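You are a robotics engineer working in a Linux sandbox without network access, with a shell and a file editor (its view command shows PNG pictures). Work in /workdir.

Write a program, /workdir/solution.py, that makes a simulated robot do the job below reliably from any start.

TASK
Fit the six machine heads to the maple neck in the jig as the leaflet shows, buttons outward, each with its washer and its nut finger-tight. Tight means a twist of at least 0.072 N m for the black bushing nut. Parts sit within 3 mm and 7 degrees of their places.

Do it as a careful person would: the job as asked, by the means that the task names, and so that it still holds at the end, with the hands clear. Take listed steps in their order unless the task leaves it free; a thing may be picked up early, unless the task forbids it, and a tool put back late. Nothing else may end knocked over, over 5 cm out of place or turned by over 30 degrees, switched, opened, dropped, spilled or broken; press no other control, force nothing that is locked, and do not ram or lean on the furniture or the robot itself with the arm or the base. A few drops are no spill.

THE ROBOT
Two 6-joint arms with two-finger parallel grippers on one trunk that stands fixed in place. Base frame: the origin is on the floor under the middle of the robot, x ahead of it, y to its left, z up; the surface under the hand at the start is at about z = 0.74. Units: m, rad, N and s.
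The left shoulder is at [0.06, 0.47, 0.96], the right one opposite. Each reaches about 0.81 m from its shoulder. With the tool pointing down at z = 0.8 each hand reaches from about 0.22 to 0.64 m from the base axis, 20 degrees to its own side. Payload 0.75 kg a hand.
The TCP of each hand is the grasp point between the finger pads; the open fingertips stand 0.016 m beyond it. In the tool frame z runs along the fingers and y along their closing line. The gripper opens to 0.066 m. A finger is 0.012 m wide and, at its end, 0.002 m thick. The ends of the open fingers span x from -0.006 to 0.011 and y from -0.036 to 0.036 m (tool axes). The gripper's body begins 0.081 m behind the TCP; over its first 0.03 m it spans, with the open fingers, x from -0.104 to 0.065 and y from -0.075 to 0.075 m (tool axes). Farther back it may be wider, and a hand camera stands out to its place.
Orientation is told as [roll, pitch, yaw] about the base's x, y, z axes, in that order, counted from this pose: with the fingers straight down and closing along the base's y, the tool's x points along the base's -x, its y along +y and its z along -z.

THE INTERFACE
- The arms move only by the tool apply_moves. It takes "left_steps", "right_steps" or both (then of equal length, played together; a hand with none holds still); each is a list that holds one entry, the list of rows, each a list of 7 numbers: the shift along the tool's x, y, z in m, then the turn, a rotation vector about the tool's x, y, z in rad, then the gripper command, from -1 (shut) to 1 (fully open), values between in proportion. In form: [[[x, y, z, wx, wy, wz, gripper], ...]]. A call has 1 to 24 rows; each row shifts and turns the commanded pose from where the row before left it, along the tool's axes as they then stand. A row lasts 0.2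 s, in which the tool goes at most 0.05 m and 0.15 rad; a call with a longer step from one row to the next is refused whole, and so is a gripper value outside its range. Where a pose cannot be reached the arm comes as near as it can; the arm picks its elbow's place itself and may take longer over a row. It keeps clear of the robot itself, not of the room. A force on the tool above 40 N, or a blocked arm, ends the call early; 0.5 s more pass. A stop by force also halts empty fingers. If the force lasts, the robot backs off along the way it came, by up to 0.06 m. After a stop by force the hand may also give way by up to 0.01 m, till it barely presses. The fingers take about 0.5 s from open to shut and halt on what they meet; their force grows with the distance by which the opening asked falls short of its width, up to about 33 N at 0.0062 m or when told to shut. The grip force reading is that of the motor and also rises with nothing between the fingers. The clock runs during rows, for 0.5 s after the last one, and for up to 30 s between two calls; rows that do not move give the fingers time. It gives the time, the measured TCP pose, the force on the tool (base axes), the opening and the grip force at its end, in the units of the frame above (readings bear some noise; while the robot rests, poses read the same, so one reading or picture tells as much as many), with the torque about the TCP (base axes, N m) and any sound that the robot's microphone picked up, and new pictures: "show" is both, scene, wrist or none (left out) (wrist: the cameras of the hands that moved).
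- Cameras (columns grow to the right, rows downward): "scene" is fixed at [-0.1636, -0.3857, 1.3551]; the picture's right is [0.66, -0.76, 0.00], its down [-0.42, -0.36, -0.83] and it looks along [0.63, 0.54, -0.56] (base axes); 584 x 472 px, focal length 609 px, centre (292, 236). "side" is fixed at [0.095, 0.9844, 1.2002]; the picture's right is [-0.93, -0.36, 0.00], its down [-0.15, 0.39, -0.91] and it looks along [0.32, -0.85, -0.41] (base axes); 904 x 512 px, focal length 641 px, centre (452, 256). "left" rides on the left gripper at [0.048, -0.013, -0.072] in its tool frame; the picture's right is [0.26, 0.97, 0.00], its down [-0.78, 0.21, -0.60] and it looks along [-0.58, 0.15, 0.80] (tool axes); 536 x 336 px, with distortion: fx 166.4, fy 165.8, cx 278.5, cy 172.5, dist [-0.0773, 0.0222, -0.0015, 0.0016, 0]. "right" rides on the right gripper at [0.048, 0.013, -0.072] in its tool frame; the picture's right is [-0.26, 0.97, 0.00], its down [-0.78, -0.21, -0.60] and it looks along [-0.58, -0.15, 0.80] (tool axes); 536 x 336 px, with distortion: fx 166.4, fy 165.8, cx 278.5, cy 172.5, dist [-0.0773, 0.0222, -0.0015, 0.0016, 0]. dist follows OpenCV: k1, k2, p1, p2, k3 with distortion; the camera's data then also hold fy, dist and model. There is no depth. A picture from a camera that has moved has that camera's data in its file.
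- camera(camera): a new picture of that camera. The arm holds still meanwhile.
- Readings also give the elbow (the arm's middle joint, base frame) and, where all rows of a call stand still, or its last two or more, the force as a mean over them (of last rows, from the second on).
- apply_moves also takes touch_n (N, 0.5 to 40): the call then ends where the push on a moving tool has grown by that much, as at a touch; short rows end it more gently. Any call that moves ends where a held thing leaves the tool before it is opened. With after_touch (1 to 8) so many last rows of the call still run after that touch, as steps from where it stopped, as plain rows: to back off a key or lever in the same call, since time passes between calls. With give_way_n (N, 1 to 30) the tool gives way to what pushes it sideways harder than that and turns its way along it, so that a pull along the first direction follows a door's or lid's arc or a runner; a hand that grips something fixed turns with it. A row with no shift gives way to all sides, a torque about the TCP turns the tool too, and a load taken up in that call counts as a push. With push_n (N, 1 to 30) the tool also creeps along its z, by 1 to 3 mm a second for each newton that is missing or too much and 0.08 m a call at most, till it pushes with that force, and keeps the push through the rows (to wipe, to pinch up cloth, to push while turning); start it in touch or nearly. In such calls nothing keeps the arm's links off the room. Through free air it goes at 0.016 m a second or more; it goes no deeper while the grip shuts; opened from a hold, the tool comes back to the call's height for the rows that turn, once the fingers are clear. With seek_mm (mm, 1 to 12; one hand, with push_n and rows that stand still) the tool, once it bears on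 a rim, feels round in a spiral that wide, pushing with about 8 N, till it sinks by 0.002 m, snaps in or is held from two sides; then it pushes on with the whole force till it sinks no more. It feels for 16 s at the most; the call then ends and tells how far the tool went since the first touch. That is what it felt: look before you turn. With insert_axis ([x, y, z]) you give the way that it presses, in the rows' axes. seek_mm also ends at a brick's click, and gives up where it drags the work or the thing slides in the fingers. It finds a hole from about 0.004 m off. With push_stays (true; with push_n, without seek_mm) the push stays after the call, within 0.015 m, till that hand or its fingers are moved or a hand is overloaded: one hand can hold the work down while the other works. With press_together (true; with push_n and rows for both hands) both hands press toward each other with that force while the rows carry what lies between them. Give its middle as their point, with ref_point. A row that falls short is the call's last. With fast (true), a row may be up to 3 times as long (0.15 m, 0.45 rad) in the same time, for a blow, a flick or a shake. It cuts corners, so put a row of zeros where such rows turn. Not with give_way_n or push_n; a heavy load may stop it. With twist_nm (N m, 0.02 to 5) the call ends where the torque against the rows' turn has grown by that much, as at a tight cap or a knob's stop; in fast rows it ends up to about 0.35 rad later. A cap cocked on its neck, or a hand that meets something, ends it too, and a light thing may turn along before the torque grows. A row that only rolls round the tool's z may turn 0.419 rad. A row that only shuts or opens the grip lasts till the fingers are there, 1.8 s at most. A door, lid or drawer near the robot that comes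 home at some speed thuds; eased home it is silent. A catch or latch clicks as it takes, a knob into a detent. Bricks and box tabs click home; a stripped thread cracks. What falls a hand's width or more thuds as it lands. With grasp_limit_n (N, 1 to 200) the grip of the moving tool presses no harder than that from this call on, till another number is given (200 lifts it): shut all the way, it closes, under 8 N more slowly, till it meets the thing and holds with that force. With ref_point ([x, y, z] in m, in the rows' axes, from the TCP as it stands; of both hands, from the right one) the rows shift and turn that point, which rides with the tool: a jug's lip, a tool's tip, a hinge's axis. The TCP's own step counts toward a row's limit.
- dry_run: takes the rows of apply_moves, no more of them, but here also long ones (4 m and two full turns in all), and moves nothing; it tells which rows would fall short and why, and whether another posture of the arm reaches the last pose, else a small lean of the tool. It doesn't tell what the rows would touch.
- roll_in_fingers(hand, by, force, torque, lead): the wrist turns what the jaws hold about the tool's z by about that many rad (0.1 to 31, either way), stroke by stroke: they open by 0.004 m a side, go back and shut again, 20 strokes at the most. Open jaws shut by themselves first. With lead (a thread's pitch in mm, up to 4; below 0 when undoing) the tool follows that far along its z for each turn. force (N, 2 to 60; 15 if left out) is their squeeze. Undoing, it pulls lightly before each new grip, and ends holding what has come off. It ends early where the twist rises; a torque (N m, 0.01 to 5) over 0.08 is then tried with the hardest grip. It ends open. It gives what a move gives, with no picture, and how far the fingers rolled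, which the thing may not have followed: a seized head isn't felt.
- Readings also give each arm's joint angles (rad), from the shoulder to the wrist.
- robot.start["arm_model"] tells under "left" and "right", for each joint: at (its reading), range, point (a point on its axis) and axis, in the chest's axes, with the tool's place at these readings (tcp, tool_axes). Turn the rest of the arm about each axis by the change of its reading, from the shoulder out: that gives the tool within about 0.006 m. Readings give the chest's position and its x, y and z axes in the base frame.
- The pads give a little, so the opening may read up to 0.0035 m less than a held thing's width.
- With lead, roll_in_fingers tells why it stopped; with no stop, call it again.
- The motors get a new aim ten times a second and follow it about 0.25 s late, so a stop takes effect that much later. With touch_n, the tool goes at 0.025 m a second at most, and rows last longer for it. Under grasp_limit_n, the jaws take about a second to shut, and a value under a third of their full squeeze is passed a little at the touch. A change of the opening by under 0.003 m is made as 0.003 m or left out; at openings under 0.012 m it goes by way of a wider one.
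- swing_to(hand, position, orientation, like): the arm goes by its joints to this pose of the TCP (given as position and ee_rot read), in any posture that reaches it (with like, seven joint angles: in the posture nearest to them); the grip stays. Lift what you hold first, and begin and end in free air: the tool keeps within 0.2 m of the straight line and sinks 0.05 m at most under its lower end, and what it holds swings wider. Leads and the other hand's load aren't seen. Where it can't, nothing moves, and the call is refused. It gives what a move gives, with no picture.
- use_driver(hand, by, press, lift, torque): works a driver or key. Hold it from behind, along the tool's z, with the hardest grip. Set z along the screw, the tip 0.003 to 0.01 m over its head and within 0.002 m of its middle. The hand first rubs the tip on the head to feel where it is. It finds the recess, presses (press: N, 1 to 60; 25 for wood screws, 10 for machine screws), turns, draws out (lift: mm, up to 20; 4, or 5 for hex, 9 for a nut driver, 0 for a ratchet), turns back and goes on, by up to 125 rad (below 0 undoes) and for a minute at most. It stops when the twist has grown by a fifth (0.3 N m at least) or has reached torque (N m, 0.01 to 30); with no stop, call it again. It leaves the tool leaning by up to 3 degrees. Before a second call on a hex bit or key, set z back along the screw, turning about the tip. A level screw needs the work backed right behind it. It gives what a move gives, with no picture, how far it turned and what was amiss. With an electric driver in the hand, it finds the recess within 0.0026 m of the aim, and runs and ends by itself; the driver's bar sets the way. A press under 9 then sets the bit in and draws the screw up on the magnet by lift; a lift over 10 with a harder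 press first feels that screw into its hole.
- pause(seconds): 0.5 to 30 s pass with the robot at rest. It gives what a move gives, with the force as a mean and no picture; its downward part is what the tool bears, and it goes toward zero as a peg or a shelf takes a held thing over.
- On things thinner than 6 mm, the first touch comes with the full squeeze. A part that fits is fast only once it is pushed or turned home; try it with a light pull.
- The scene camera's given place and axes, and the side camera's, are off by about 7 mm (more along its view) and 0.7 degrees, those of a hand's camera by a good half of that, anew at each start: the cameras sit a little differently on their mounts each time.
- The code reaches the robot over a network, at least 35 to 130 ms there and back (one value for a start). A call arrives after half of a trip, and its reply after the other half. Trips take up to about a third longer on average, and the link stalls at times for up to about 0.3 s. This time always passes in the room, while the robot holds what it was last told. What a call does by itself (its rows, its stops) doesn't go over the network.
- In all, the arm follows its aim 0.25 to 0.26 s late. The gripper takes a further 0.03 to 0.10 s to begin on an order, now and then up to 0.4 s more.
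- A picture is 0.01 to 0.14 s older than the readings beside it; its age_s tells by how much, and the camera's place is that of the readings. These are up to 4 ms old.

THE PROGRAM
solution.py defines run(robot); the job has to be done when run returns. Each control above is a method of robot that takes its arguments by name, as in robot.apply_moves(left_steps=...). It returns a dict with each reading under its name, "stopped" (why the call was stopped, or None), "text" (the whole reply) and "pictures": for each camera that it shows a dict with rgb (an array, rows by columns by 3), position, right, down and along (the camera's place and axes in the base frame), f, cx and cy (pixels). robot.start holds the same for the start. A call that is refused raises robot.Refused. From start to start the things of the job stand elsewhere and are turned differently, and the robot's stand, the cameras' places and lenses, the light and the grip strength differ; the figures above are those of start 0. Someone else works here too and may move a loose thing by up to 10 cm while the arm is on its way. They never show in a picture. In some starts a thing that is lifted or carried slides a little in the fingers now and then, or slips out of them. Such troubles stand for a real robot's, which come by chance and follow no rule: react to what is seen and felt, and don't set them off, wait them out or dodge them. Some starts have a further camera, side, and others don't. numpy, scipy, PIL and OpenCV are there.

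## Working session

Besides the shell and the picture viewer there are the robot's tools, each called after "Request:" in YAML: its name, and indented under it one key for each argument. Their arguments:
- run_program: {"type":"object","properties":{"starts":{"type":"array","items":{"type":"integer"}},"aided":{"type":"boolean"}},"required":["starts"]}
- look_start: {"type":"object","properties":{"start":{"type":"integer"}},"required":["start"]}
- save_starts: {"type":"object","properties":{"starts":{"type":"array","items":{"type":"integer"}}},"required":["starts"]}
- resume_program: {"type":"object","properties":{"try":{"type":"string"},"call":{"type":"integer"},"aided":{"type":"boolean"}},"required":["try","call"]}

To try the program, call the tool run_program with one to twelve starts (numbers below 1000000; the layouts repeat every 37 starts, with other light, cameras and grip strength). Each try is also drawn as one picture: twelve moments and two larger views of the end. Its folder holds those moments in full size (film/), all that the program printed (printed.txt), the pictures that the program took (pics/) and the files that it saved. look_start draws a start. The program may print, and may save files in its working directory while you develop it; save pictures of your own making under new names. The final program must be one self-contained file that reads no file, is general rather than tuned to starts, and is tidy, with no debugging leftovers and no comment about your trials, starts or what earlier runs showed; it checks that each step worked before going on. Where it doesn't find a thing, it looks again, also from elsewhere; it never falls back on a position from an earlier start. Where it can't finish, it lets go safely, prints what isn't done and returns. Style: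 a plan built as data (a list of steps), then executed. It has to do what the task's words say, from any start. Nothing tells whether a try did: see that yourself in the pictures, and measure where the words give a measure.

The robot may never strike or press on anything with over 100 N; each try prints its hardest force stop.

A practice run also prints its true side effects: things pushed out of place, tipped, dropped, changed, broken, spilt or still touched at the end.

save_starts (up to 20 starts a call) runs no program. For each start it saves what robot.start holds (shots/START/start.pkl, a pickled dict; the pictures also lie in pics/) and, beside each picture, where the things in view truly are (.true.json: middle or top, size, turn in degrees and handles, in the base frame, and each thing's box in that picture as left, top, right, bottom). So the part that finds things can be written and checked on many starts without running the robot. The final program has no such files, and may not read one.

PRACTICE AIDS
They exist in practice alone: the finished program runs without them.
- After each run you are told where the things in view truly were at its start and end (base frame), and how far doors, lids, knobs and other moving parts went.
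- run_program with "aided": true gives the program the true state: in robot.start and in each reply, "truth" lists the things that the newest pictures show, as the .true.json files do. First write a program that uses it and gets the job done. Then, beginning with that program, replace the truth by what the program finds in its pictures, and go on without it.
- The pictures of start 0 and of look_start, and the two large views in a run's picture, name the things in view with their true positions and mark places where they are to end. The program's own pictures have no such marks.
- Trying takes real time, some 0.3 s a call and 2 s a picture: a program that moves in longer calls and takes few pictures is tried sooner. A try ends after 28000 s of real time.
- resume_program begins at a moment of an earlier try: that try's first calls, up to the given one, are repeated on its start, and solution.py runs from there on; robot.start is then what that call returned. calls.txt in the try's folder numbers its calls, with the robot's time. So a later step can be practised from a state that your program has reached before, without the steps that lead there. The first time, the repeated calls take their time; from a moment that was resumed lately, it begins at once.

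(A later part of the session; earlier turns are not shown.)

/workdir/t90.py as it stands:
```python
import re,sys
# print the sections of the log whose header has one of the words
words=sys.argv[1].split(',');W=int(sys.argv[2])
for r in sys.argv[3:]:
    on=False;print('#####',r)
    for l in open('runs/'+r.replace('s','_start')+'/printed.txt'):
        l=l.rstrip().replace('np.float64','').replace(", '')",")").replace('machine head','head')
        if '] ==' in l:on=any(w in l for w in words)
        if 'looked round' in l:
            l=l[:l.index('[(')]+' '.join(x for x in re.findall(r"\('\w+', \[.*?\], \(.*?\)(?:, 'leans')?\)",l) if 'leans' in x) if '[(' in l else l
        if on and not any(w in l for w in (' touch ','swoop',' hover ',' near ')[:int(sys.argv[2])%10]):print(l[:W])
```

```bash
cd /workdir && for s in 5 6 7 8 13 14 15 16 18 19 20 25; do python3 t90.py "tip head,flatten" 184 029s$s | grep -v "== \|in hand\|dragged\|gripped.*XX" | awk '/carry/{c=$0;next} /gripped/{g=$0;next} {if($0~/EASE/){print;e=1;next} if(e&&c){print c; if(g)print g; c="";g=""} print}' | grep -v "looked round" | cut -c1-150| sed 's/\], \[/] [/g' | awk '{if($0~/carry/){print $1,$2,$3,$4,$5,$6,$7}else if($0~/gripped/){print $1,$2,$3,$4,$5,$6}else print}' | tr '\n' '~' | sed 's/~\[[0-9]*\] carry/ |carry/g; s/~\[[0-9]*\] gripped/ |gr/g' | tr '~' '\n'; done 2>&1 | cut -c1-200
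```

```text
##### 029s5
[172] TIPPED head ([-94.8, 275.5, 13.8], -69.0, 80) 1
[183] survey [1, 0, 0] [('head', [-119.2, 283.9, 10.9], (0.91), 'leans')]
[195] survey [1, 0, 0] [('head', [-119.2, 283.9, 10.9], (0.91), 'leans')]
[207] survey [1, 0, 0] [('head', [-119.2, 283.9, 10.9], (0.91), 'leans')]
[207] EASE head [-119.2, 283.9, 10.9] 86 -69 0.91 ([-94.8, 275.5, 13.8], -69.0, 80) |carry head 13.3 left 18 292 |gr 4.9 [16.9, 0.9, -14.9]
flatten: the fingers missed the head
[338] EASE nut [-133.5, 41.0, 8.0] 91 180 1.0 ([-114.4, 355.3, 2.8], -112.0, 0)
[338] hook -0.1 left -60 24 [-137.0, 41.0, 7.9] [-17.3, 10.0, 0.0] |carry head 1.8 left 42 75 |gr 7.8 [12.9, -0.9, 15.0]
[470] TIPPED head ([-136.3, 58.2, 10.8], -127.0, 88) 3
[482] survey [2, 0, 1] [('head', [-123.0, 295.6, 10.0], (0.84), 'leans')]
[494] survey [1, 0, 0] [('head', [-123.0, 295.6, 10.0], (0.84), 'leans'), ('head', [-129.5, 77.3, 12.2], (0.84), 'leans')]
[508] survey [1, 0, 0] [('head', [-129.4, 78.1, 12.9], (0.89), 'leans'), ('head', [-123.0, 295.6, 10.0], (0.84), 'leans')]
[508] EASE head [-129.4, 78.1, 12.9] 90 -145 0.89 ([-136.3, 58.2, 10.8], -127.0, 88)
[508] hook 0.0 left -98 24 [-147.3, 61.3, 12.8] [16.0, 27.7, 0.0]
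[531] EASE head [-123.0, 295.6, 10.0] 92 -65 0.84 ([-97.9, 289.5, 9.8], 26.0, 90) |carry head 3.1 left 42 112 |gr 7.8 [-19.7, -0.5, 9.3]
##### 029s6
[58] EASE washer [-165.3, 183.8, 5.2] 39 133 0.96 ([-165.4, 189.8, 5.5], 88.0, 42)
[58] hook 0.2 left -98 24 [-165.7, 184.3, 6.0] [-16.0, 27.7, 0.0]
[75] EASE washer [-167.1, 184.4, 4.3] 36 141 0.96 ([-166.4, 190.8, 5.5], 93.0, 39)
[75] hook 0.1 left -8 24 [-167.6, 184.8, 5.1] [-27.7, 16.0, 0.0]
[89] EASE washer [-170.0, 186.9, 5.0] 40 118 0.99 ([-169.4, 192.8, 5.5], 90.0, 40)
[89] hook 0.2 left -98 24 [-170.3, 187.5, 5.7] [-10.0, 17.3, 0.0] |carry head 0.2 left 6 0 |gr 7.8 [1.3, -0.2, 17.0]
[228] TIPPED head ([-150.3, 127.9, 24.5], 97.0, 4) 0 |carry head 1.8 right 42 300 |gr 7.8 [13.0, 1.5, 13.7]
[442] TIPPED head ([-131.1, -9.1, 9.5], -127.0, 90) 1
[454] survey [1, 0, 0] [('nut', [-129.3, 15.9, 0.0], (0.76))]
[466] survey [0, 0, 0] [('head', [-136.6, 123.6, 2.0], (0.97)), ('head', [-104.5, -18.0, 12.2], (0.77), 'leans'), ('nut', [-129.2, 16.2, -0.9], (0.77)
[466] EASE head [-104.5, -18.0, 12.2] 102 140 0.77 ([-131.1, -9.1, 9.5], -127.0, 90) |carry head 13.0 right 12 142
flatten: the head is not where it was
##### 029s7
[179] TIPPED head ([-132.1, 129.8, 9.7], -178.0, 90) 1
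[191] survey [1, 0, 0] [('head', [-114.8, 102.1, 8.9], (0.88), 'leans')]
[205] survey [1, 0, 0] [('head', [-114.8, 102.1, 8.9], (0.88), 'leans')]
[219] survey [1, 0, 0] [('head', [-114.8, 102.1, 8.9], (0.88), 'leans')]
[219] EASE head [-114.8, 102.1, 8.9] 87 91 0.88 ([-132.1, 129.8, 9.7], -178.0, 90) |carry head 1.7 left 42 270 |gr 7.7 [-21.2, -1.7, 12.0]
[366] EASE nut [-134.5, 7.1, 6.8] 90 91 1.0 ([-136.1, 14.8, 6.7], 0.0, 90)
[366] hook -0.0 left -52 24 [-134.6, 10.6, 6.7] [0.0, 20.0, 0.0] |carry head 1.7 right 42 38 |gr 7.5 [12.3, 0.6, 15.6]
[490] TIPPED head ([-132.1, 103.8, 22.7], 16.0, 0) 1
[502] survey [1, 1, 0] []
[515] survey [1, 0, 0] []
[529] survey [1, 0, 0] []
##### 029s8
[157] TIPPED head ([-131.2, 192.8, 22.9], 172.0, 0) 0
[267] EASE nut [-126.9, 17.5, 7.9] 89 -31 1.0 ([-85.2, 66.4, 2.9], 134.0, 0) |carry head 0.2 left 6 300 |gr 7.7 [0.5, 1.3, 15.9]
[267] hook 0.1 right 172 24 [-123.9, 15.7, 7.9] [20.0, 0.0, 0.0] |carry head 1.6 right 42 38 |gr 7.7 [13.8, 0.9, 15.2]
[392] TIPPED head ([-94.8, -2.5, 6.9], 73.0, 102) 1
[403] survey [1, 1, 0] [('nut', [-118.7, 15.7, 0.3], (0.9)), ('nut', [-209.7, -19.7, 0.4], (0.8))]
[415] survey [0, 0, 0] [('head', [-118.4, -23.9, 12.9], (0.89), 'leans'), ('sher', [-98.8, -6.2, -0.2], (0.82)), ('nut', [-209.7, -19.7, 0.4], (0.8))]
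[415] EASE head [-118.4, -23.9, 12.9] 106 72 0.89 ([-94.8, -2.5, 6.9], 73.0, 102)
[415] hook 0.1 right 90 24 [-109.4, -1.4, 8.3] [-16.0, -27.7, 0.0]
##### 029s13
[187] TIPPED head ([-144.5, 61.7, 25.0], 96.0, 4) 0
[297] EASE nut [-127.5, -107.9, 6.4] 90 29 0.95 ([-115.7, 23.6, 3.0], 66.0, 0) |carry head 0.2 left 6 330 |gr 7.7 [3.5, -0.1, 18.5]
[297] hook 0.2 right -173 24 [-124.5, -106.3, 6.4] [17.3, 10.0, 0.0] |carry head 1.7 right 42 30 |gr 7.7 [13.3, 0.8, 13.5]
[427] TIPPED head ([-128.1, -42.4, 8.0], 1.0, 98) 1
[438] survey [1, 0, 0] [('head', [-131.6, 61.3, 3.8], (0.97)), ('sher', [-164.0, 90.2, 8.1], (1.0)), ('nut', [-99.0, -74.1, -1.5], (0.88))]
[449] survey [0, 0, 0] [('head', [-131.7, 60.8, 2.5], (0.99)), ('head', [-106.3, -27.8, 12.1], (0.85), 'leans'), ('sher', [-164.0, 90.4, 8.0], (1.0))]
[449] EASE head [-106.3, -27.8, 12.1] 95 -176 0.85 ([-128.1, -42.4, 8.0], 1.0, 98)
[449] hook -0.1 left -67 24 [-123.2, -37.0, 10.7] [0.0, 20.0, 0.0]
##### 029s14
[169] TIPPED head ([-108.7, 106.4, 24.7], -135.0, 2) 0
[307] EASE nut [-103.8, 238.5, 7.0] 89 -59 1.0 ([-100.2, 239.4, 7.7], 66.0, 90) |carry head 0.1 left 6 345 |gr 7.7 [2.2, 0.1, 17.4]
[307] hook 0.2 left 90 24 [-102.0, 235.4, 7.1] [10.0, -17.3, 0.0] |carry head 1.7 right 42 0 |gr 7.7 [13.5, -0.5, 14.6]
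[426] TIPPED head None 1
[437] survey [0, 0, 1] [('head', [-102.8, 112.2, 11.3], (0.95), 'leans')]
[437] EASE head [-102.8, 112.2, 11.3] 95 -64 0.95 None |carry head 1.7 right 42 120 |gr 7.4 [-22.4, -2.3, 9.8]
##### 029s15
[183] TIPPED head ([-137.5, 118.0, 25.5], -36.0, 90) 1
[194] survey [2, 0, 0] [('nut', [77.4, 106.7, 0.2], (0.79))]
[206] survey [2, 0, 0] [('nut', [77.4, 106.7, 0.2], (0.79))]
[219] survey [2, 0, 0] [('nut', [77.4, 106.7, 0.2], (0.79))]
[434] TIPPED head ([-78.6, 167.2, 6.5], 16.0, 102) 2
[445] survey [1, 0, 0] [('head', [-135.5, 133.8, 11.9], (0.93), 'leans'), ('head', [-108.7, 171.3, 12.3], (0.91), 'leans'), ('nut', [75.4, 108.1, 7.6]
[457] survey [1, 0, 0] [('head', [-108.8, 171.3, 13.0], (0.95), 'leans'), ('head', [-135.6, 133.7, 12.2], (0.93), 'leans'), ('nut', [75.4, 108.1, 7.6]
[470] survey [1, 0, 0] [('head', [-108.8, 171.3, 13.0], (0.95), 'leans'), ('head', [-135.8, 133.9, 11.9], (0.95), 'leans'), ('nut', [75.4, 108.1, 7.6]
[470] EASE head [-108.8, 171.3, 13.0] 105 16 0.95 ([-78.6, 167.2, 6.5], 16.0, 102) |carry head 1.7 left 42 195 |gr 7.8 [-22.1, 0.2, 7.6]
[495] EASE head [-135.8, 133.9, 11.9] 101 -114 0.95 ([-143.5, 115.0, 22.5], -27.0, 102)
[495] hook 0.1 right 142 24 [-149.5, 122.7, 8.6] [17.3, -10.0, 0.0]
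[514] EASE nut [75.4, 108.1, 7.6] 92 -163 0.89 ([-92.5, 121.1, 2.5], 80.0, 180)
[514] hook 10.0 left -22 24 [72.0, 107.1, 7.5] [-20.0, 0.0, 0.0]
##### 029s16
[165] TIPPED head ([-97.4, -40.6, 9.5], 152.0, 90) 0
[165] EASE head [-92.8, -74.5, 12.3] 97 59 0.89 ([-97.4, -40.6, 9.5], 152.0, 90) |carry head 12.1 right 6 60 |gr 7.5 [19.7, -0.4, -13.9]
[328] EASE head [-104.8, -142.1, 13.3] 103 91 0.86 ([-124.1, -113.7, 7.5], -92.0, 102) |carry head 1.6 left 42 270 |gr 7.8 [-21.8, -1.7, 7.1] |carry head 1.8 left 42 210 |gr 7.8 [12.6, 1.8, 13.2]
[466] TIPPED head ([-73.5, -2.5, 6.5], 17.0, 102) 0
[466] EASE head [-96.6, -0.1, 13.4] 103 18 0.9 ([-73.5, -2.5, 6.5], 17.0, 102) |carry head 12.2 right 6 15 |gr 20.3 [20.0, 0.6, -15.1]
flatten: the fingers missed the head
[489] EASE nut [-153.4, -26.0, 7.8] 88 -2 0.85 ([-73.5, 261.5, 2.5], 172.0, 0)
[489] hook 1.0 left -98 24 [-149.9, -26.1, 7.9] [20.0, 0.0, 0.0]
[503] EASE head [-98.2, -7.0, 11.6] 94 12 0.87 ([-75.5, -10.5, 9.5], 100.0, 90) |carry head 13.2 left 0 195 |gr 18.7 [-21.2, -0.6, -11.4]
flatten: the fingers missed the head
[578] EASE head [-99.3, -5.3, 12.5] 91 14 0.92 ([-76.5, -9.5, 9.5], 100.0, 90) |carry head 12.1 left 0 15 |gr 7.5 [22.0, 0.6, -12.4]
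[600] EASE head [-117.0, 33.9, 12.9] 95 -49 0.75 ([-116.6, 11.3, 9.5], 40.0, 90) |carry head 2.3 right 42 128
flatten: the head is not where it was
##### 029s18
[168] TIPPED head ([-102.0, 107.5, 9.6], 79.0, 91) 1
[179] survey [1, 1, 0] [('sher', [-165.0, 98.5, 7.6], (0.99))]
[191] survey [1, 0, 0] [('sher', [-164.9, 98.8, 8.4], (1.0)), ('sher', [-90.7, 124.7, 1.2], (0.77))]
[202] survey [1, 0, 0] [('sher', [-164.8, 98.7, 9.0], (1.0)), ('sher', [-90.7, 124.7, 1.2], (0.77))]
[345] EASE head [-115.7, 97.6, 11.8] 92 -58 0.81 ([-92.1, 90.4, 9.6], 33.0, 90) |carry head 0.2 left 6 292 |gr 7.8 [0.7, 0.8, 17.4]
[345] hook 0.1 left -112 24 [-110.7, 76.2, 11.1] [10.0, 17.3, 0.0]
[365] EASE nut [-131.7, 105.6, 6.9] 91 36 1.0 ([-131.0, 112.6, 6.6], 126.0, 90)
[365] hook 0.1 left -142 24 [-128.9, 107.6, 6.8] [17.3, 10.0, 0.0] |carry head 1.8 left 42 60 |gr 7.8 [13.4, -1.0, 14.5]
[482] TIPPED head ([-68.8, 149.3, 25.6], 77.0, 90) 1
[493] survey [0, 1, 1] [('head', [-90.8, 149.7, 10.8], (0.87), 'leans'), ('head', [-107.8, 114.5, 11.9], (0.77), 'leans'), ('sher', [-164.9, 98.6, 7.6
[493] EASE head [-90.8, 149.7, 10.8] 90 -10 0.87 ([-68.8, 149.3, 25.6], 77.0, 90)
[493] hook 2.7 left -135 24 [-74.1, 138.7, 10.8] [0.0, 20.0, 0.0]
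[513] EASE head [-107.8, 114.5, 11.9] 93 -58 0.77 ([-84.0, 107.4, 9.6], 33.0, 90) |carry head 12.1 left 6 300 |gr 7.2 [20.1, -0.1, -13.1]
[531] EASE head [-92.1, 166.7, 10.1] 93 -4 0.77 ([-70.7, 169.3, 25.6], 84.0, 90) |carry head 12.1 left 0 352
flatten: the left arm was stopped: stopped in row 1 (left hand): the force on the tool passed its limit at 40 N (the readings are from after the stop)
[539] EASE head [-94.5, 167.1, 10.1] 93 -5 0.58 ([-68.7, 171.3, 22.6], 85.0, 102) |carry head 12.1 left 0 352 |gr 10.8 [22.3, -0.3, -9.6]
flatten: the fingers missed the head
##### 029s19
[197] TIPPED head ([-102.4, 134.8, 23.6], -129.0, 0) 0
[440] TIPPED head ([-136.1, 113.3, 14.6], -75.0, 90) 1
[452] survey [0, 0, 0] [('head', [-118.7, 123.8, 9.5], (0.81), 'leans'), ('nut', [-117.5, 76.6, -0.5], (0.86))]
[452] EASE head [-118.7, 123.8, 9.5] 91 -162 0.81 ([-136.1, 113.3, 14.6], -75.0, 90) |carry head 12.4 left 12 195 |gr 19.0 [20.5, 0.9, -13.2]
flatten: the fingers missed the head
##### 029s20
[63] EASE washer [-173.1, -100.0, 5.1] 36 -174 0.77 ([-174.2, -96.3, 4.3], 101.0, 32)
[63] hook 1.0 left -142 24 [-173.6, -100.0, 5.9] [-20.0, 0.0, 0.0] |carry head 0.2 left 6 330 |gr 7.7 [-0.2, -0.0, 16.7]
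[210] TIPPED head ([-122.8, 151.8, 22.3], 149.0, 0) 0
[328] EASE nut [-131.6, 41.0, 6.9] 89 -43 1.0 ([-111.7, 116.8, 2.3], -127.0, 0)
[328] hook 0.1 right 142 24 [-129.1, 38.6, 6.9] [17.3, -10.0, 0.0] |carry head 1.8 left 42 75 |gr 7.7 [13.2, 0.5, 15.3]
[465] TIPPED head ([-80.6, 80.9, 7.3], 151.0, 102) 1
[477] survey [0, 1, 1] [('head', [-106.8, 73.3, 11.2], (0.82), 'leans')]
[477] EASE head [-106.8, 73.3, 11.2] 99 -25 0.82 ([-80.6, 80.9, 7.3], 151.0, 102) |carry head 12.1 left 0 338 |gr 7.7 [22.5, -0.2, -8.7]
[507] EASE head [-115.8, 61.1, 12.0] 97 -40 0.78 ([-88.6, 60.9, 9.3], 51.0, 90) |carry head 4.7 right 42 142 |gr 7.5 [-22.0, -0.1, 8.6]
##### 029s25
[237] TIPPED head ([-120.9, -8.1, 22.3], 161.0, 0) 0
[354] EASE nut [-124.1, 78.1, 7.1] 91 13 1.0 ([-117.5, -103.2, 2.3], 16.0, 0) |carry head 0.2 left 6 330 |gr 7.8 [0.9, -0.7, 16.8]
[354] hook 0.2 left -142 24 [-120.7, 78.9, 7.1] [20.0, 0.0, 0.0] |carry head 1.7 right 42 15 |gr 7.8 [11.8, 2.2, 13.0]
[482] TIPPED head ([-149.1, -14.7, 13.3], -5.0, 92) 1
[494] survey [0, 0, 0] [('head', [-134.4, 10.1, 11.2], (0.87), 'leans')]
[494] EASE head [-134.4, 10.1, 11.2] 91 -85 0.87 ([-149.1, -14.7, 13.3], -5.0, 92) |carry head 1.7 right 42 98 |gr 7.8 [-20.1, 0.6, 9.4]
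```

```bash
cd /workdir && ls && cp -r src src_bak6 && wc -l src/*
```

```text
__pycache__
build.sh
calls.py
devtools.py
dumpall.py
e1.py
e2.py
ed.py
exp.py
exp028.py
exp029.py
fake.py
geo.py
lib.py
lib0.py
mont.py
names.py
old
ov.py
pics
pr.sh
pv.py
runs
shots
smoke.sh
solution.py
src
src_bak1
src_bak2
src_bak3
src_bak4
src_bak5
start0
t1.py
t10.py
t11.py
t12.py
t13.py
t14.py
t15.py
t16.py
t17.py
t18.py
t19.py
t2.py
t20.py
t21.py
t22.py
t23.py
t24.py
t25.py
t26.py
t27.py
t28.py
t29.py
t3.py
t30.py
t31.py
t32.py
t33.py
t34.py
t35.py
t36.py
t37.py
t38.py
t39.py
t4.py
t40.py
t41.py
t42.py
t43.py
t44.py
t45.py
t46.py
t47.py
t48.py
t49.py
t5.py
t50.py
t51.py
t52.py
t53.py
t54.py
t55.py
t56.py
t57.py
t6.py
t60.py
t61.py
t62.py
t63.py
t64.py
t65.py
t66.py
t7.py
t70.py
t71.py
t72.py
t73.py
t74.py
t75.py
t76.py
t77.py
t78.py
t79.py
t8.py
t80.py
t81.py
t82.py
t83.py
t84.py
t85.py
t86.py
t87.py
t88.py
t89.py
t9.py
t90.py
t9b.py
tr.py
v
   119 src/a_base.py
   288 src/b_arm.py
   229 src/c_view.py
   295 src/d_parts.py
    86 src/d_partsneck.py
   126 src/e_cell.py
   232 src/f_plan.py
   473 src/g_job.py
   181 src/h_neck.py
   163 src/i_posts.py
    52 src/j_run.py
  2244 total
```

```bash
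cd /workdir && cat src/a_base.py src/b_arm.py
```

```text
"""Fit six machine heads, the neck, six washers and six nuts in the jig.

Lengths are in metres and angles in radians. Places are given in the jig's frame: its origin lies on the
bench under the middle of the white plate, x points away from the robot, y toward the heel rest, z up.
"""
import contextlib
import functools
import itertools
from collections import Counter, namedtuple
from dataclasses import dataclass

import cv2
import numpy as np
from scipy.ndimage import gaussian_filter1d, map_coordinates

MM = 1e-3
DEG = np.pi / 180
UP = np.array([0.0, 0.0, 1.0])
BENCH_Z = 0.74


class Setback(Exception):
    """A step did not work out; it may be tried again."""


# ---------------------------------------------------------------------------------------------- geometry

def rot(vector):
    return cv2.Rodrigues(np.asarray(vector, float))[0]


def rotvec(matrix):
    skew = np.array([matrix[2, 1] - matrix[1, 2], matrix[0, 2] - matrix[2, 0], matrix[1, 0] - matrix[0, 1]]) / 2
    sine, cosine = np.linalg.norm(skew), (np.trace(matrix) - 1) / 2
    if cosine < -0.99:
        return cv2.Rodrigues(np.ascontiguousarray(matrix))[0].ravel()
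    return skew if sine < 1e-12 else skew * np.arctan2(sine, cosine) / sine


def rot_y(angle):
    c, s = np.cos(angle), np.sin(angle)
    return np.array([[c, 0, s], [0, 1.0, 0], [-s, 0, c]])


def rot_z(angle):
    c, s = np.cos(angle), np.sin(angle)
    return np.array([[c, -s, 0], [s, c, 0], [0, 0, 1.0]])


def frame(place=(0, 0, 0), axes=None):
    pose = np.eye(4)
    pose[:3, 3] = place
    if axes is not None:
        pose[:3, :3] = axes
    return pose


def inverse(pose):
    return frame(-pose[:3, :3].T @ pose[:3, 3], pose[:3, :3].T)


def apply(pose, points):
    return np.asarray(points, float) @ pose[:3, :3].T + pose[:3, 3]


def twist(six):
    return frame(six[:3], rot(six[3:6]))


def untwist(pose):
    return np.r_[pose[:3, 3], rotvec(pose[:3, :3])]


def shifted(pose, by):
    return frame(pose[:3, 3] + by, pose[:3, :3])


def between(a, b, share):
    turn = rotvec(a[:3, :3].T @ b[:3, :3])
    return frame(a[:3, 3] + share * (b[:3, 3] - a[:3, 3]), a[:3, :3] @ rot(share * turn))


def wrap(angle, period=2 * np.pi):
    return (angle + period / 2) % period - period / 2


def unit(vector):
    return vector / np.linalg.norm(vector, axis=-1, keepdims=True)


def heading_of(vector):
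    return np.arctan2(vector[1], vector[0])


def along(heading):
    return np.array([np.cos(heading), np.sin(heading), 0.0])


def apart(a, b):
    return np.hypot(*(a - b)[:2])


def cheapest(options):
    return min(options, key=lambda option: option[0])


def spiral(radius, turns=3):
    """Level offsets that wind outward to `radius`, eight to a turn."""
    return np.array([radius * (0.1 + 0.9 * share) * along(2 * np.pi * turns * share) for share in np.linspace(0, 1, 8 * turns)])


FINGERS_DOWN = np.diag([-1.0, 1.0, -1.0])


def hand_axes(heading, tilt=0.0):
    """Tool axes with a level closing line and the fingers leaning by `tilt` toward `heading`."""
    return rot_z(heading) @ rot_y(-tilt) @ FINGERS_DOWN


# -------------------------------------------------------------------------------------------------- arms

JOINTS = [0, 1, 3, 4, 5, 6]
UPPER_ARM, FOREARM, WRIST_TO_TCP = np.array([0.05955, 0.0, 0.3]), 0.3, 0.1997
TCP_TO_TIPS = frame([3.3 * MM, 0, 15.7 * MM])
FULL_OPENING = 0.066
LOWEST = np.array([-3.0, -1.7, 0.33, -2.9, -1.75, -2.98])
HIGHEST = np.array([3.0, 1.195, 2.9, 2.9, 2.12, 2.98])
NOTICED = np.array([1.0, 2.0, 2.5, 2.0, 2.0, 2.0]) * 1e-3      # joint steps below this count as standing still
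STIFFNESS = np.array([165.0, 165.0, 165.0, 40.0, 40.0, 40.0])  # N m per rad of lead
SHOULDER = np.arange(6) == 1
BENT = 0.62                                                    # with a straighter elbow, readings may be millimetres off


def wrist_reach(q):
    return abs(0.306 * np.sin(q[1] + 0.196) + FOREARM * np.sin(q[1] + q[2]))


class Arm:
    """One arm: its kinematics, its calibration and closed-loop moves of the point between its fingertips."""

    def __init__(self, robot, side):
        self.robot, self.side = robot, side
        mirror = 1.0 if side == "left" else -1.0
        self.signs = np.array([-mirror, 1, 1, -mirror, 1, -mirror])
        self.shoulder = np.array(robot.start["arm_model"][side]["point"][1]) + robot.start["chest position"]
        view, right = unit(np.array([-0.5765, 0.1532 * mirror, 0.8026])), np.array([0.2568 * mirror, 0.9665, 0])
        right = unit(right - view * (right @ view))
        self.mount = frame([0.048, -0.013 * mirror, -0.072], np.array([right, np.cross(view, right), view]).T)
        self.errors = np.zeros(18)                  # joint zeros, camera mount, shoulder
        self.base = frame([0, 0, -BENCH_Z])         # from the robot's base frame to the jig's
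        self.opening, self.load = FULL_OPENING, 0.0
        self.read(robot.start)
        self.lead = self.dead_band(self.q)[0]       # how far the motors' aim is ahead of the readings

    # Kinematics of the readings, in the robot's base frame.

    def forward(self, q, jacobian=False):
        q = q * self.signs
        waist = rot_z(q[0])
        elbow = self.shoulder + waist @ rot_y(q[1]) @ UPPER_ARM
        forearm = waist @ rot_y(q[1] + q[2])
        wrist = elbow + forearm[:, 2] * FOREARM
        rolled = forearm @ rot_z(q[3])
        axes = rolled @ rot_y(q[4]) @ rot_z(q[5])
        tcp = wrist + axes[:, 2] * WRIST_TO_TCP
        if not jacobian:
            return frame(tcp, axes)
        pins = np.array([UP, waist[:, 1], waist[:, 1], forearm[:, 2], rolled[:, 1], axes[:, 2]]) * self.signs[:, None]
        levers = tcp - np.array([self.shoulder, self.shoulder, elbow, wrist, wrist, wrist])
        return np.vstack([np.cross(pins, levers).T, pins.T])

    def backward(self, tcp):
        wrist = tcp[:3, 3] - tcp[:3, 2] * WRIST_TO_TCP - self.shoulder
        upper, crook = np.linalg.norm(UPPER_ARM), np.arctan2(UPPER_ARM[0], UPPER_ARM[2])
        cosine = (wrist @ wrist - upper ** 2 - FOREARM ** 2) / (2 * upper * FOREARM)
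        if abs(cosine) > 1:
            return None
        bend, waist = np.arccos(cosine), heading_of(wrist)
        lift = (np.arctan2(np.hypot(*wrist[:2]), wrist[2]) - crook
                - np.arctan2(FOREARM * np.sin(bend), upper + FOREARM * cosine))
        rest = (rot_z(waist) @ rot_y(lift + bend + crook)).T @ tcp[:3, :3]
        return self.signs * [waist, lift, bend + crook, np.arctan2(rest[1, 2], rest[0, 2]),
                             np.arccos(np.clip(rest[2, 2], -1, 1)), np.arctan2(rest[2, 1], -rest[2, 0])]

    def read(self, reply):
        self.reply = reply
        roll, pitch, yaw = reply[self.side + "_ee_rot"]
        axes = rot_z(yaw) @ rot_y(pitch) @ rot([roll, 0, 0]) @ FINGERS_DOWN
        q = np.array(reply[self.side + "_joint angles"])[JOINTS]
        rough = self.forward(q)
        miss = np.r_[reply[self.side + "_position"] - rough[:3, 3], rotvec(axes @ rough[:3, :3].T)]
        weights = np.array([10, 10, 10, 1, 1, 1.0])
        system = np.vstack([self.forward(q, True) * weights[:, None], np.eye(6)])
        self.q = q + np.linalg.lstsq(system, np.r_[miss * weights, np.zeros(6)], rcond=None)[0]
        self.width = reply[self.side + "_gripper_width"]

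    # Calibrated poses, in the jig's frame.

    def footing(self, errors):
        return frame(self.shoulder) @ twist(errors[12:]) @ frame(-self.shoulder)

    def camera_pose(self, q, errors, base):
        return base @ self.footing(errors) @ self.forward(q + errors[:6]) @ self.mount @ twist(errors[6:12])

    def pose_at(self, q):
        return self.base @ self.footing(self.errors) @ self.forward(q + self.errors[:6]) @ TCP_TO_TIPS

    @property
    def pose(self):
        return self.pose_at(self.q)

    @property
    def root(self):
        return apply(self.base, self.shoulder)

    def solve(self, pose, slack=0.0):
        """The joint readings that put the fingertips at `pose`, or None where it is out of reach."""
        q = self.backward(inverse(self.base @ self.footing(self.errors)) @ pose @ inverse(TCP_TO_TIPS))
        if q is None:
            return None
        q = wrap(q - self.errors[:6])
        fits = (q >= LOWEST - slack).all() and (q <= HIGHEST + slack).all() and q[4] > 0.12 - slack
        return q if fits else None

    def joints_for(self, pose):
        q = self.solve(pose, slack=0.025)
        if q is None:
            raise Setback(f"the {self.side} hand does not reach {np.round(pose[:3, 3], 3)}")
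        return q

    # Moves.

    def dead_band(self, q):
        """The middle and the half width of the range of leads in which friction holds each joint still."""
        reach, load = wrist_reach(q), self.load
        return (np.array([0, -44 * reach - 2.0 * load, -6 - 0.9 * load, 0, -4, 0]) * 1e-3,
                np.array([2.4, 2.5 + 25 * reach + 0.7 * load, 5.5, 2.6, 3.5, 2.4]) * 1e-3)

    def efforts(self):
        """The torques of the first three motors beyond the arm's own weight, from the force reading."""
        slopes, lever = self.forward(self.q, True), -WRIST_TO_TCP * self.forward(self.q)[:3, 2]
        force = self.reply.get(self.side + "_mean force") if not self.reply.get("stopped") else None
        return (slopes[:3].T + np.cross(slopes[3:].T, lever))[:3] @ (force or self.reply[self.side + "_ft_force"])

    def rows(self, aims):
        grip = 2 * self.opening / FULL_OPENING - 1
        poses = [self.forward(q) for q in [self.q + self.lead, *aims]]
        return [[*map(float, untwist(inverse(a) @ b)), float(grip)] for a, b in zip(poses, poses[1:])]

    def took(self, reply, aim, free):
        """Take in a reply. In free air the joints' dead bands tell how far the aim can be from the readings."""
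        before = self.q
        self.read(reply)
        self.lead = aim - self.q
        (droop, friction), moved = self.dead_band(self.q), self.q - before
        if reply["stopped"]:
            self.lead = droop - np.r_[self.efforts() / STIFFNESS[:3], 0, 0, 0] + self.load * np.array([0, 2.0, 0.9, 0, 0, 0]) * 1e-3
        elif free:
            sliding = np.abs(moved) > 3 * NOTICED
            self.lead += 0.4 * sliding * (droop + friction * np.sign(moved) - self.lead)
            self.lead = np.clip(self.lead, droop - friction - 0.008, droop + friction + 0.008)

    def play(self, aims, free=True, look=False, **options):
        """Send the motors through `aims`, one a row."""
        aims = list(aims)
        while aims:
            batch, aims = aims[:24], aims[24:]
            show = {"show": "wrist"} if look and not aims else {}
            reply = self.robot.apply_moves(**{self.side + "_steps": [self.rows(batch)]}, **show, **options)
            self.took(reply, batch[-1], free)
            if reply["stopped"]:
                raise Setback(f"the {self.side} arm was stopped: {reply['stopped']}")

    def line(self, goals, stride, start=None):
        """Joint readings along straight lines through the fingertip poses `goals`."""
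        path = [self.q if start is None else start]
        for goal in goals:
            first, start, last = path[-1], self.pose_at(path[-1]), self.joints_for(goal)
            step = untwist(inverse(start) @ goal)
            count = int(np.ceil(max(np.linalg.norm(step[:3]) / stride, np.linalg.norm(step[3:]) / 0.1, 1e-3)))
            for share in np.arange(1, count + 1) / count:
                q = self.solve(between(start, goal, share), slack=0.025)
                path.append(first + share * (last - first) if q is None else q)
        return path[1:]

    def arc(self, end, height):
        """Joint readings on the joints' direct way to `end`, kept above `height`."""
        lever, path = np.abs(end - self.q), []
        count = int(np.ceil(max(lever @ [0.6, 0.5, 0.3, 0.15, 0.15, 0] / 0.045, lever[3:].sum() / 0.13, 1e-3)))
        for q in np.linspace(self.q, end, count + 1)[1:]:
            pose = self.pose_at(q)
            raised = self.solve(shifted(pose, max(0.0, height - pose[2, 3]) * UP))
            path.append(q if raised is None or np.abs(raised - q).max() > 0.8 else raised)
        return path

    def aims_along(self, path, anchor, force=0.0):
        """Aims that lead from the joint readings `anchor` through `path`, each pushed ahead by the friction to be met.

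        With a `force`, the shoulder bears down with it while the other joints are braced to stay on the path.
        """
        droop, friction = self.dead_band(anchor)
        aims, push = [], 1.0 * SHOULDER if force else np.clip((self.q + self.lead - anchor - droop) / friction, -1, 1)
        for q in path:
            moving, (droop, friction) = np.abs(q - anchor) > NOTICED, self.dead_band(q)
            push, anchor = np.where(moving, np.sign(q - anchor), push), np.where(moving, q, anchor)
            aims.append(q + droop + push * friction + self.bracing(q, force))
        return aims

    def bracing(self, q, force):
        return -force * self.forward(q, True)[2] / STIFFNESS if force else 0.0

    def in_rows(self, aims):
        """Keep aims within the joints' ranges and split steps that are too long for one row."""
        rows, last = [], self.q + self.lead
        for aim in aims:
            aim = np.clip(aim, LOWEST - 0.06, HIGHEST + 0.025)
            step = untwist(inverse(self.forward(last)) @ self.forward(aim))
            count = int(max(np.linalg.norm(step[:3]) / 0.045, np.linalg.norm(step[3:]) / 0.135)) + 1
            rows += list(np.linspace(last, aim, count + 1)[1:])
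            last = aim
        return rows

    def follow(self, path, rest=0, anchor=None, force=0.0, **options):
        """Go through the joint readings `path`; a downward `force` lasts up to its end."""
        aims = self.aims_along(path, self.q if anchor is None else anchor, force)
        self.play(self.in_rows(aims + [aims[-1] - self.bracing(path[-1], force)] * max(rest, int(force > 0))), **options)

    def press(self, force, toward=None, **options):
        """Bear down with `force`, and keep it up; in free air the hand sinks by some millimetres."""
        aims = self.aims_along([self.q] if toward is None else self.line([toward], 0.002), self.q, force)
        self.play(self.in_rows(aims + aims[-1:]), free=False, **options)

    def move(self, *goals, stride=0.03, **options):
        self.follow(self.line(goals, stride), **options)

    def hold(self, rows=1, **options):
        self.play([self.q + self.lead] * rows, **options)

    def slopes_at(self, q, point):
        """How the `point` that rides with the hand shifts and turns with each joint, in the jig's axes."""
        slopes = self.forward(q, True)
        slopes = np.vstack([self.base[:3, :3] @ slopes[:3], self.base[:3, :3] @ slopes[3:]])
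        slopes[:3] += np.cross(slopes[3:].T, point - apply(self.pose_at(q), -TCP_TO_TIPS[:3, 3])).T
        return slopes

    def nudge(self, effect, miss):
        """Make up for the joint error `miss` as far as its weighted `effect` goes; each joint that moves counts as a risk."""
        wanted, scatter, options = effect @ miss, np.sum((effect * NOTICED) ** 2, axis=0), []
        for used in map(np.array, itertools.product((False, True), repeat=6)):
            if used.any() and effect[:, used].any(0).all():
                step, part = np.zeros(6), effect[:, used]
                step[used] = np.linalg.solve(part.T @ part + 200 * np.eye(used.sum()), part.T @ wanted)
                options.append((np.sum((wanted - effect @ step) ** 2) + 0.3 * scatter[used].sum(), step))
        step, stuck, (droop, friction) = cheapest(options)[1], self.q, self.dead_band(self.q)
        lead = np.where(step != 0, step + droop + friction * np.sign(step), np.clip(self.lead, droop - 0.5 * friction, droop + 0.5 * friction))
        self.play(self.in_rows([stuck + lead]))
        self.lead -= ((self.q - stuck) * np.sign(step) < 0.3 * np.abs(step)) * np.sign(step) * 0.3 * friction

    def settle(self, goal, across, height, turn, tries):
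        """Close in on `goal` until the readings say that the fingertips are there."""
        target = self.joints_for(goal)
        effect = self.slopes_at(target, goal[:3, 3]) / np.array([across, across, height, turn, turn, turn])[:, None]
        for _ in range(tries):
            if all(np.linalg.norm(miss) < 1 for miss in np.split(effect @ (target - self.q), [2, 3])):
                return
            self.nudge(effect, target - self.q)

    def swoop(self, goal, above, below):
        """From `above` the pose `goal` to `below` it by the shoulder alone, the other joints being lined up first."""
        target = self.joints_for(goal)
        slopes = self.slopes_at(target, goal[:3, 3])
        lever = SHOULDER / slopes[2, 1]
        effect = (slopes - np.outer(slopes[:, 1], slopes[2] / slopes[2, 1])) * ~SHOULDER / np.r_[[0.5 * MM] * 3, [2 * DEG] * 3][:, None]
        self.move(self.pose_at(target + above * lever), stride=0.004)
        for _ in range(6):
            if all(np.linalg.norm(miss) < 1 for miss in np.split(effect @ (target - self.q), [3])):
                break
            self.nudge(effect, target - self.q)
        (droop, friction), drop = self.dead_band(self.q), max(MM, self.pose[2, 3] - goal[2, 3] + below)
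        lead = np.where(SHOULDER, droop + friction, np.clip(self.lead, droop - 0.3 * friction, droop + 0.3 * friction))
        log('   swoop', _, mm(self.pose[:3, 3] - goal[:3, 3]), np.round(effect @ (self.q - target), 1)[:2])
        self.play([self.q + lead - share * drop * lever for share in (0.25, 0.5, 0.75, 1.0)], free=False)

    def stir(self, goal, point, offsets, force=0.0):
        """Bear toward `goal` and slide `point` through level `offsets`, with the two joints of the stiff shoulder held still."""
        target = self.joints_for(goal)
        effect = (self.slopes_at(target, point) / np.array([MM, MM, MM, 0.1, 0.1, 0.02])[:, None])[:, 2:]
        wanted = np.c_[offsets / MM, np.zeros((len(offsets), 3))]
        steps = np.linalg.solve(effect.T @ effect + 20 * np.eye(4), effect.T @ wanted.T).T
        self.follow([target + np.r_[0, 0, step] for step in steps], free=False, anchor=target, force=force)

    def grip(self, opening, force=None, **options):
        self.opening = opening
        if force:
            options["grasp_limit_n"] = force
        self.hold(free=False, **options)
        return self.width

    def look(self):
        """A picture from the hand's camera, taken at rest."""
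        self.hold(2, free=False, look=True)
        return self.seen()

    def seen(self):
        return View(self.reply["pictures"][self.side], self)
```

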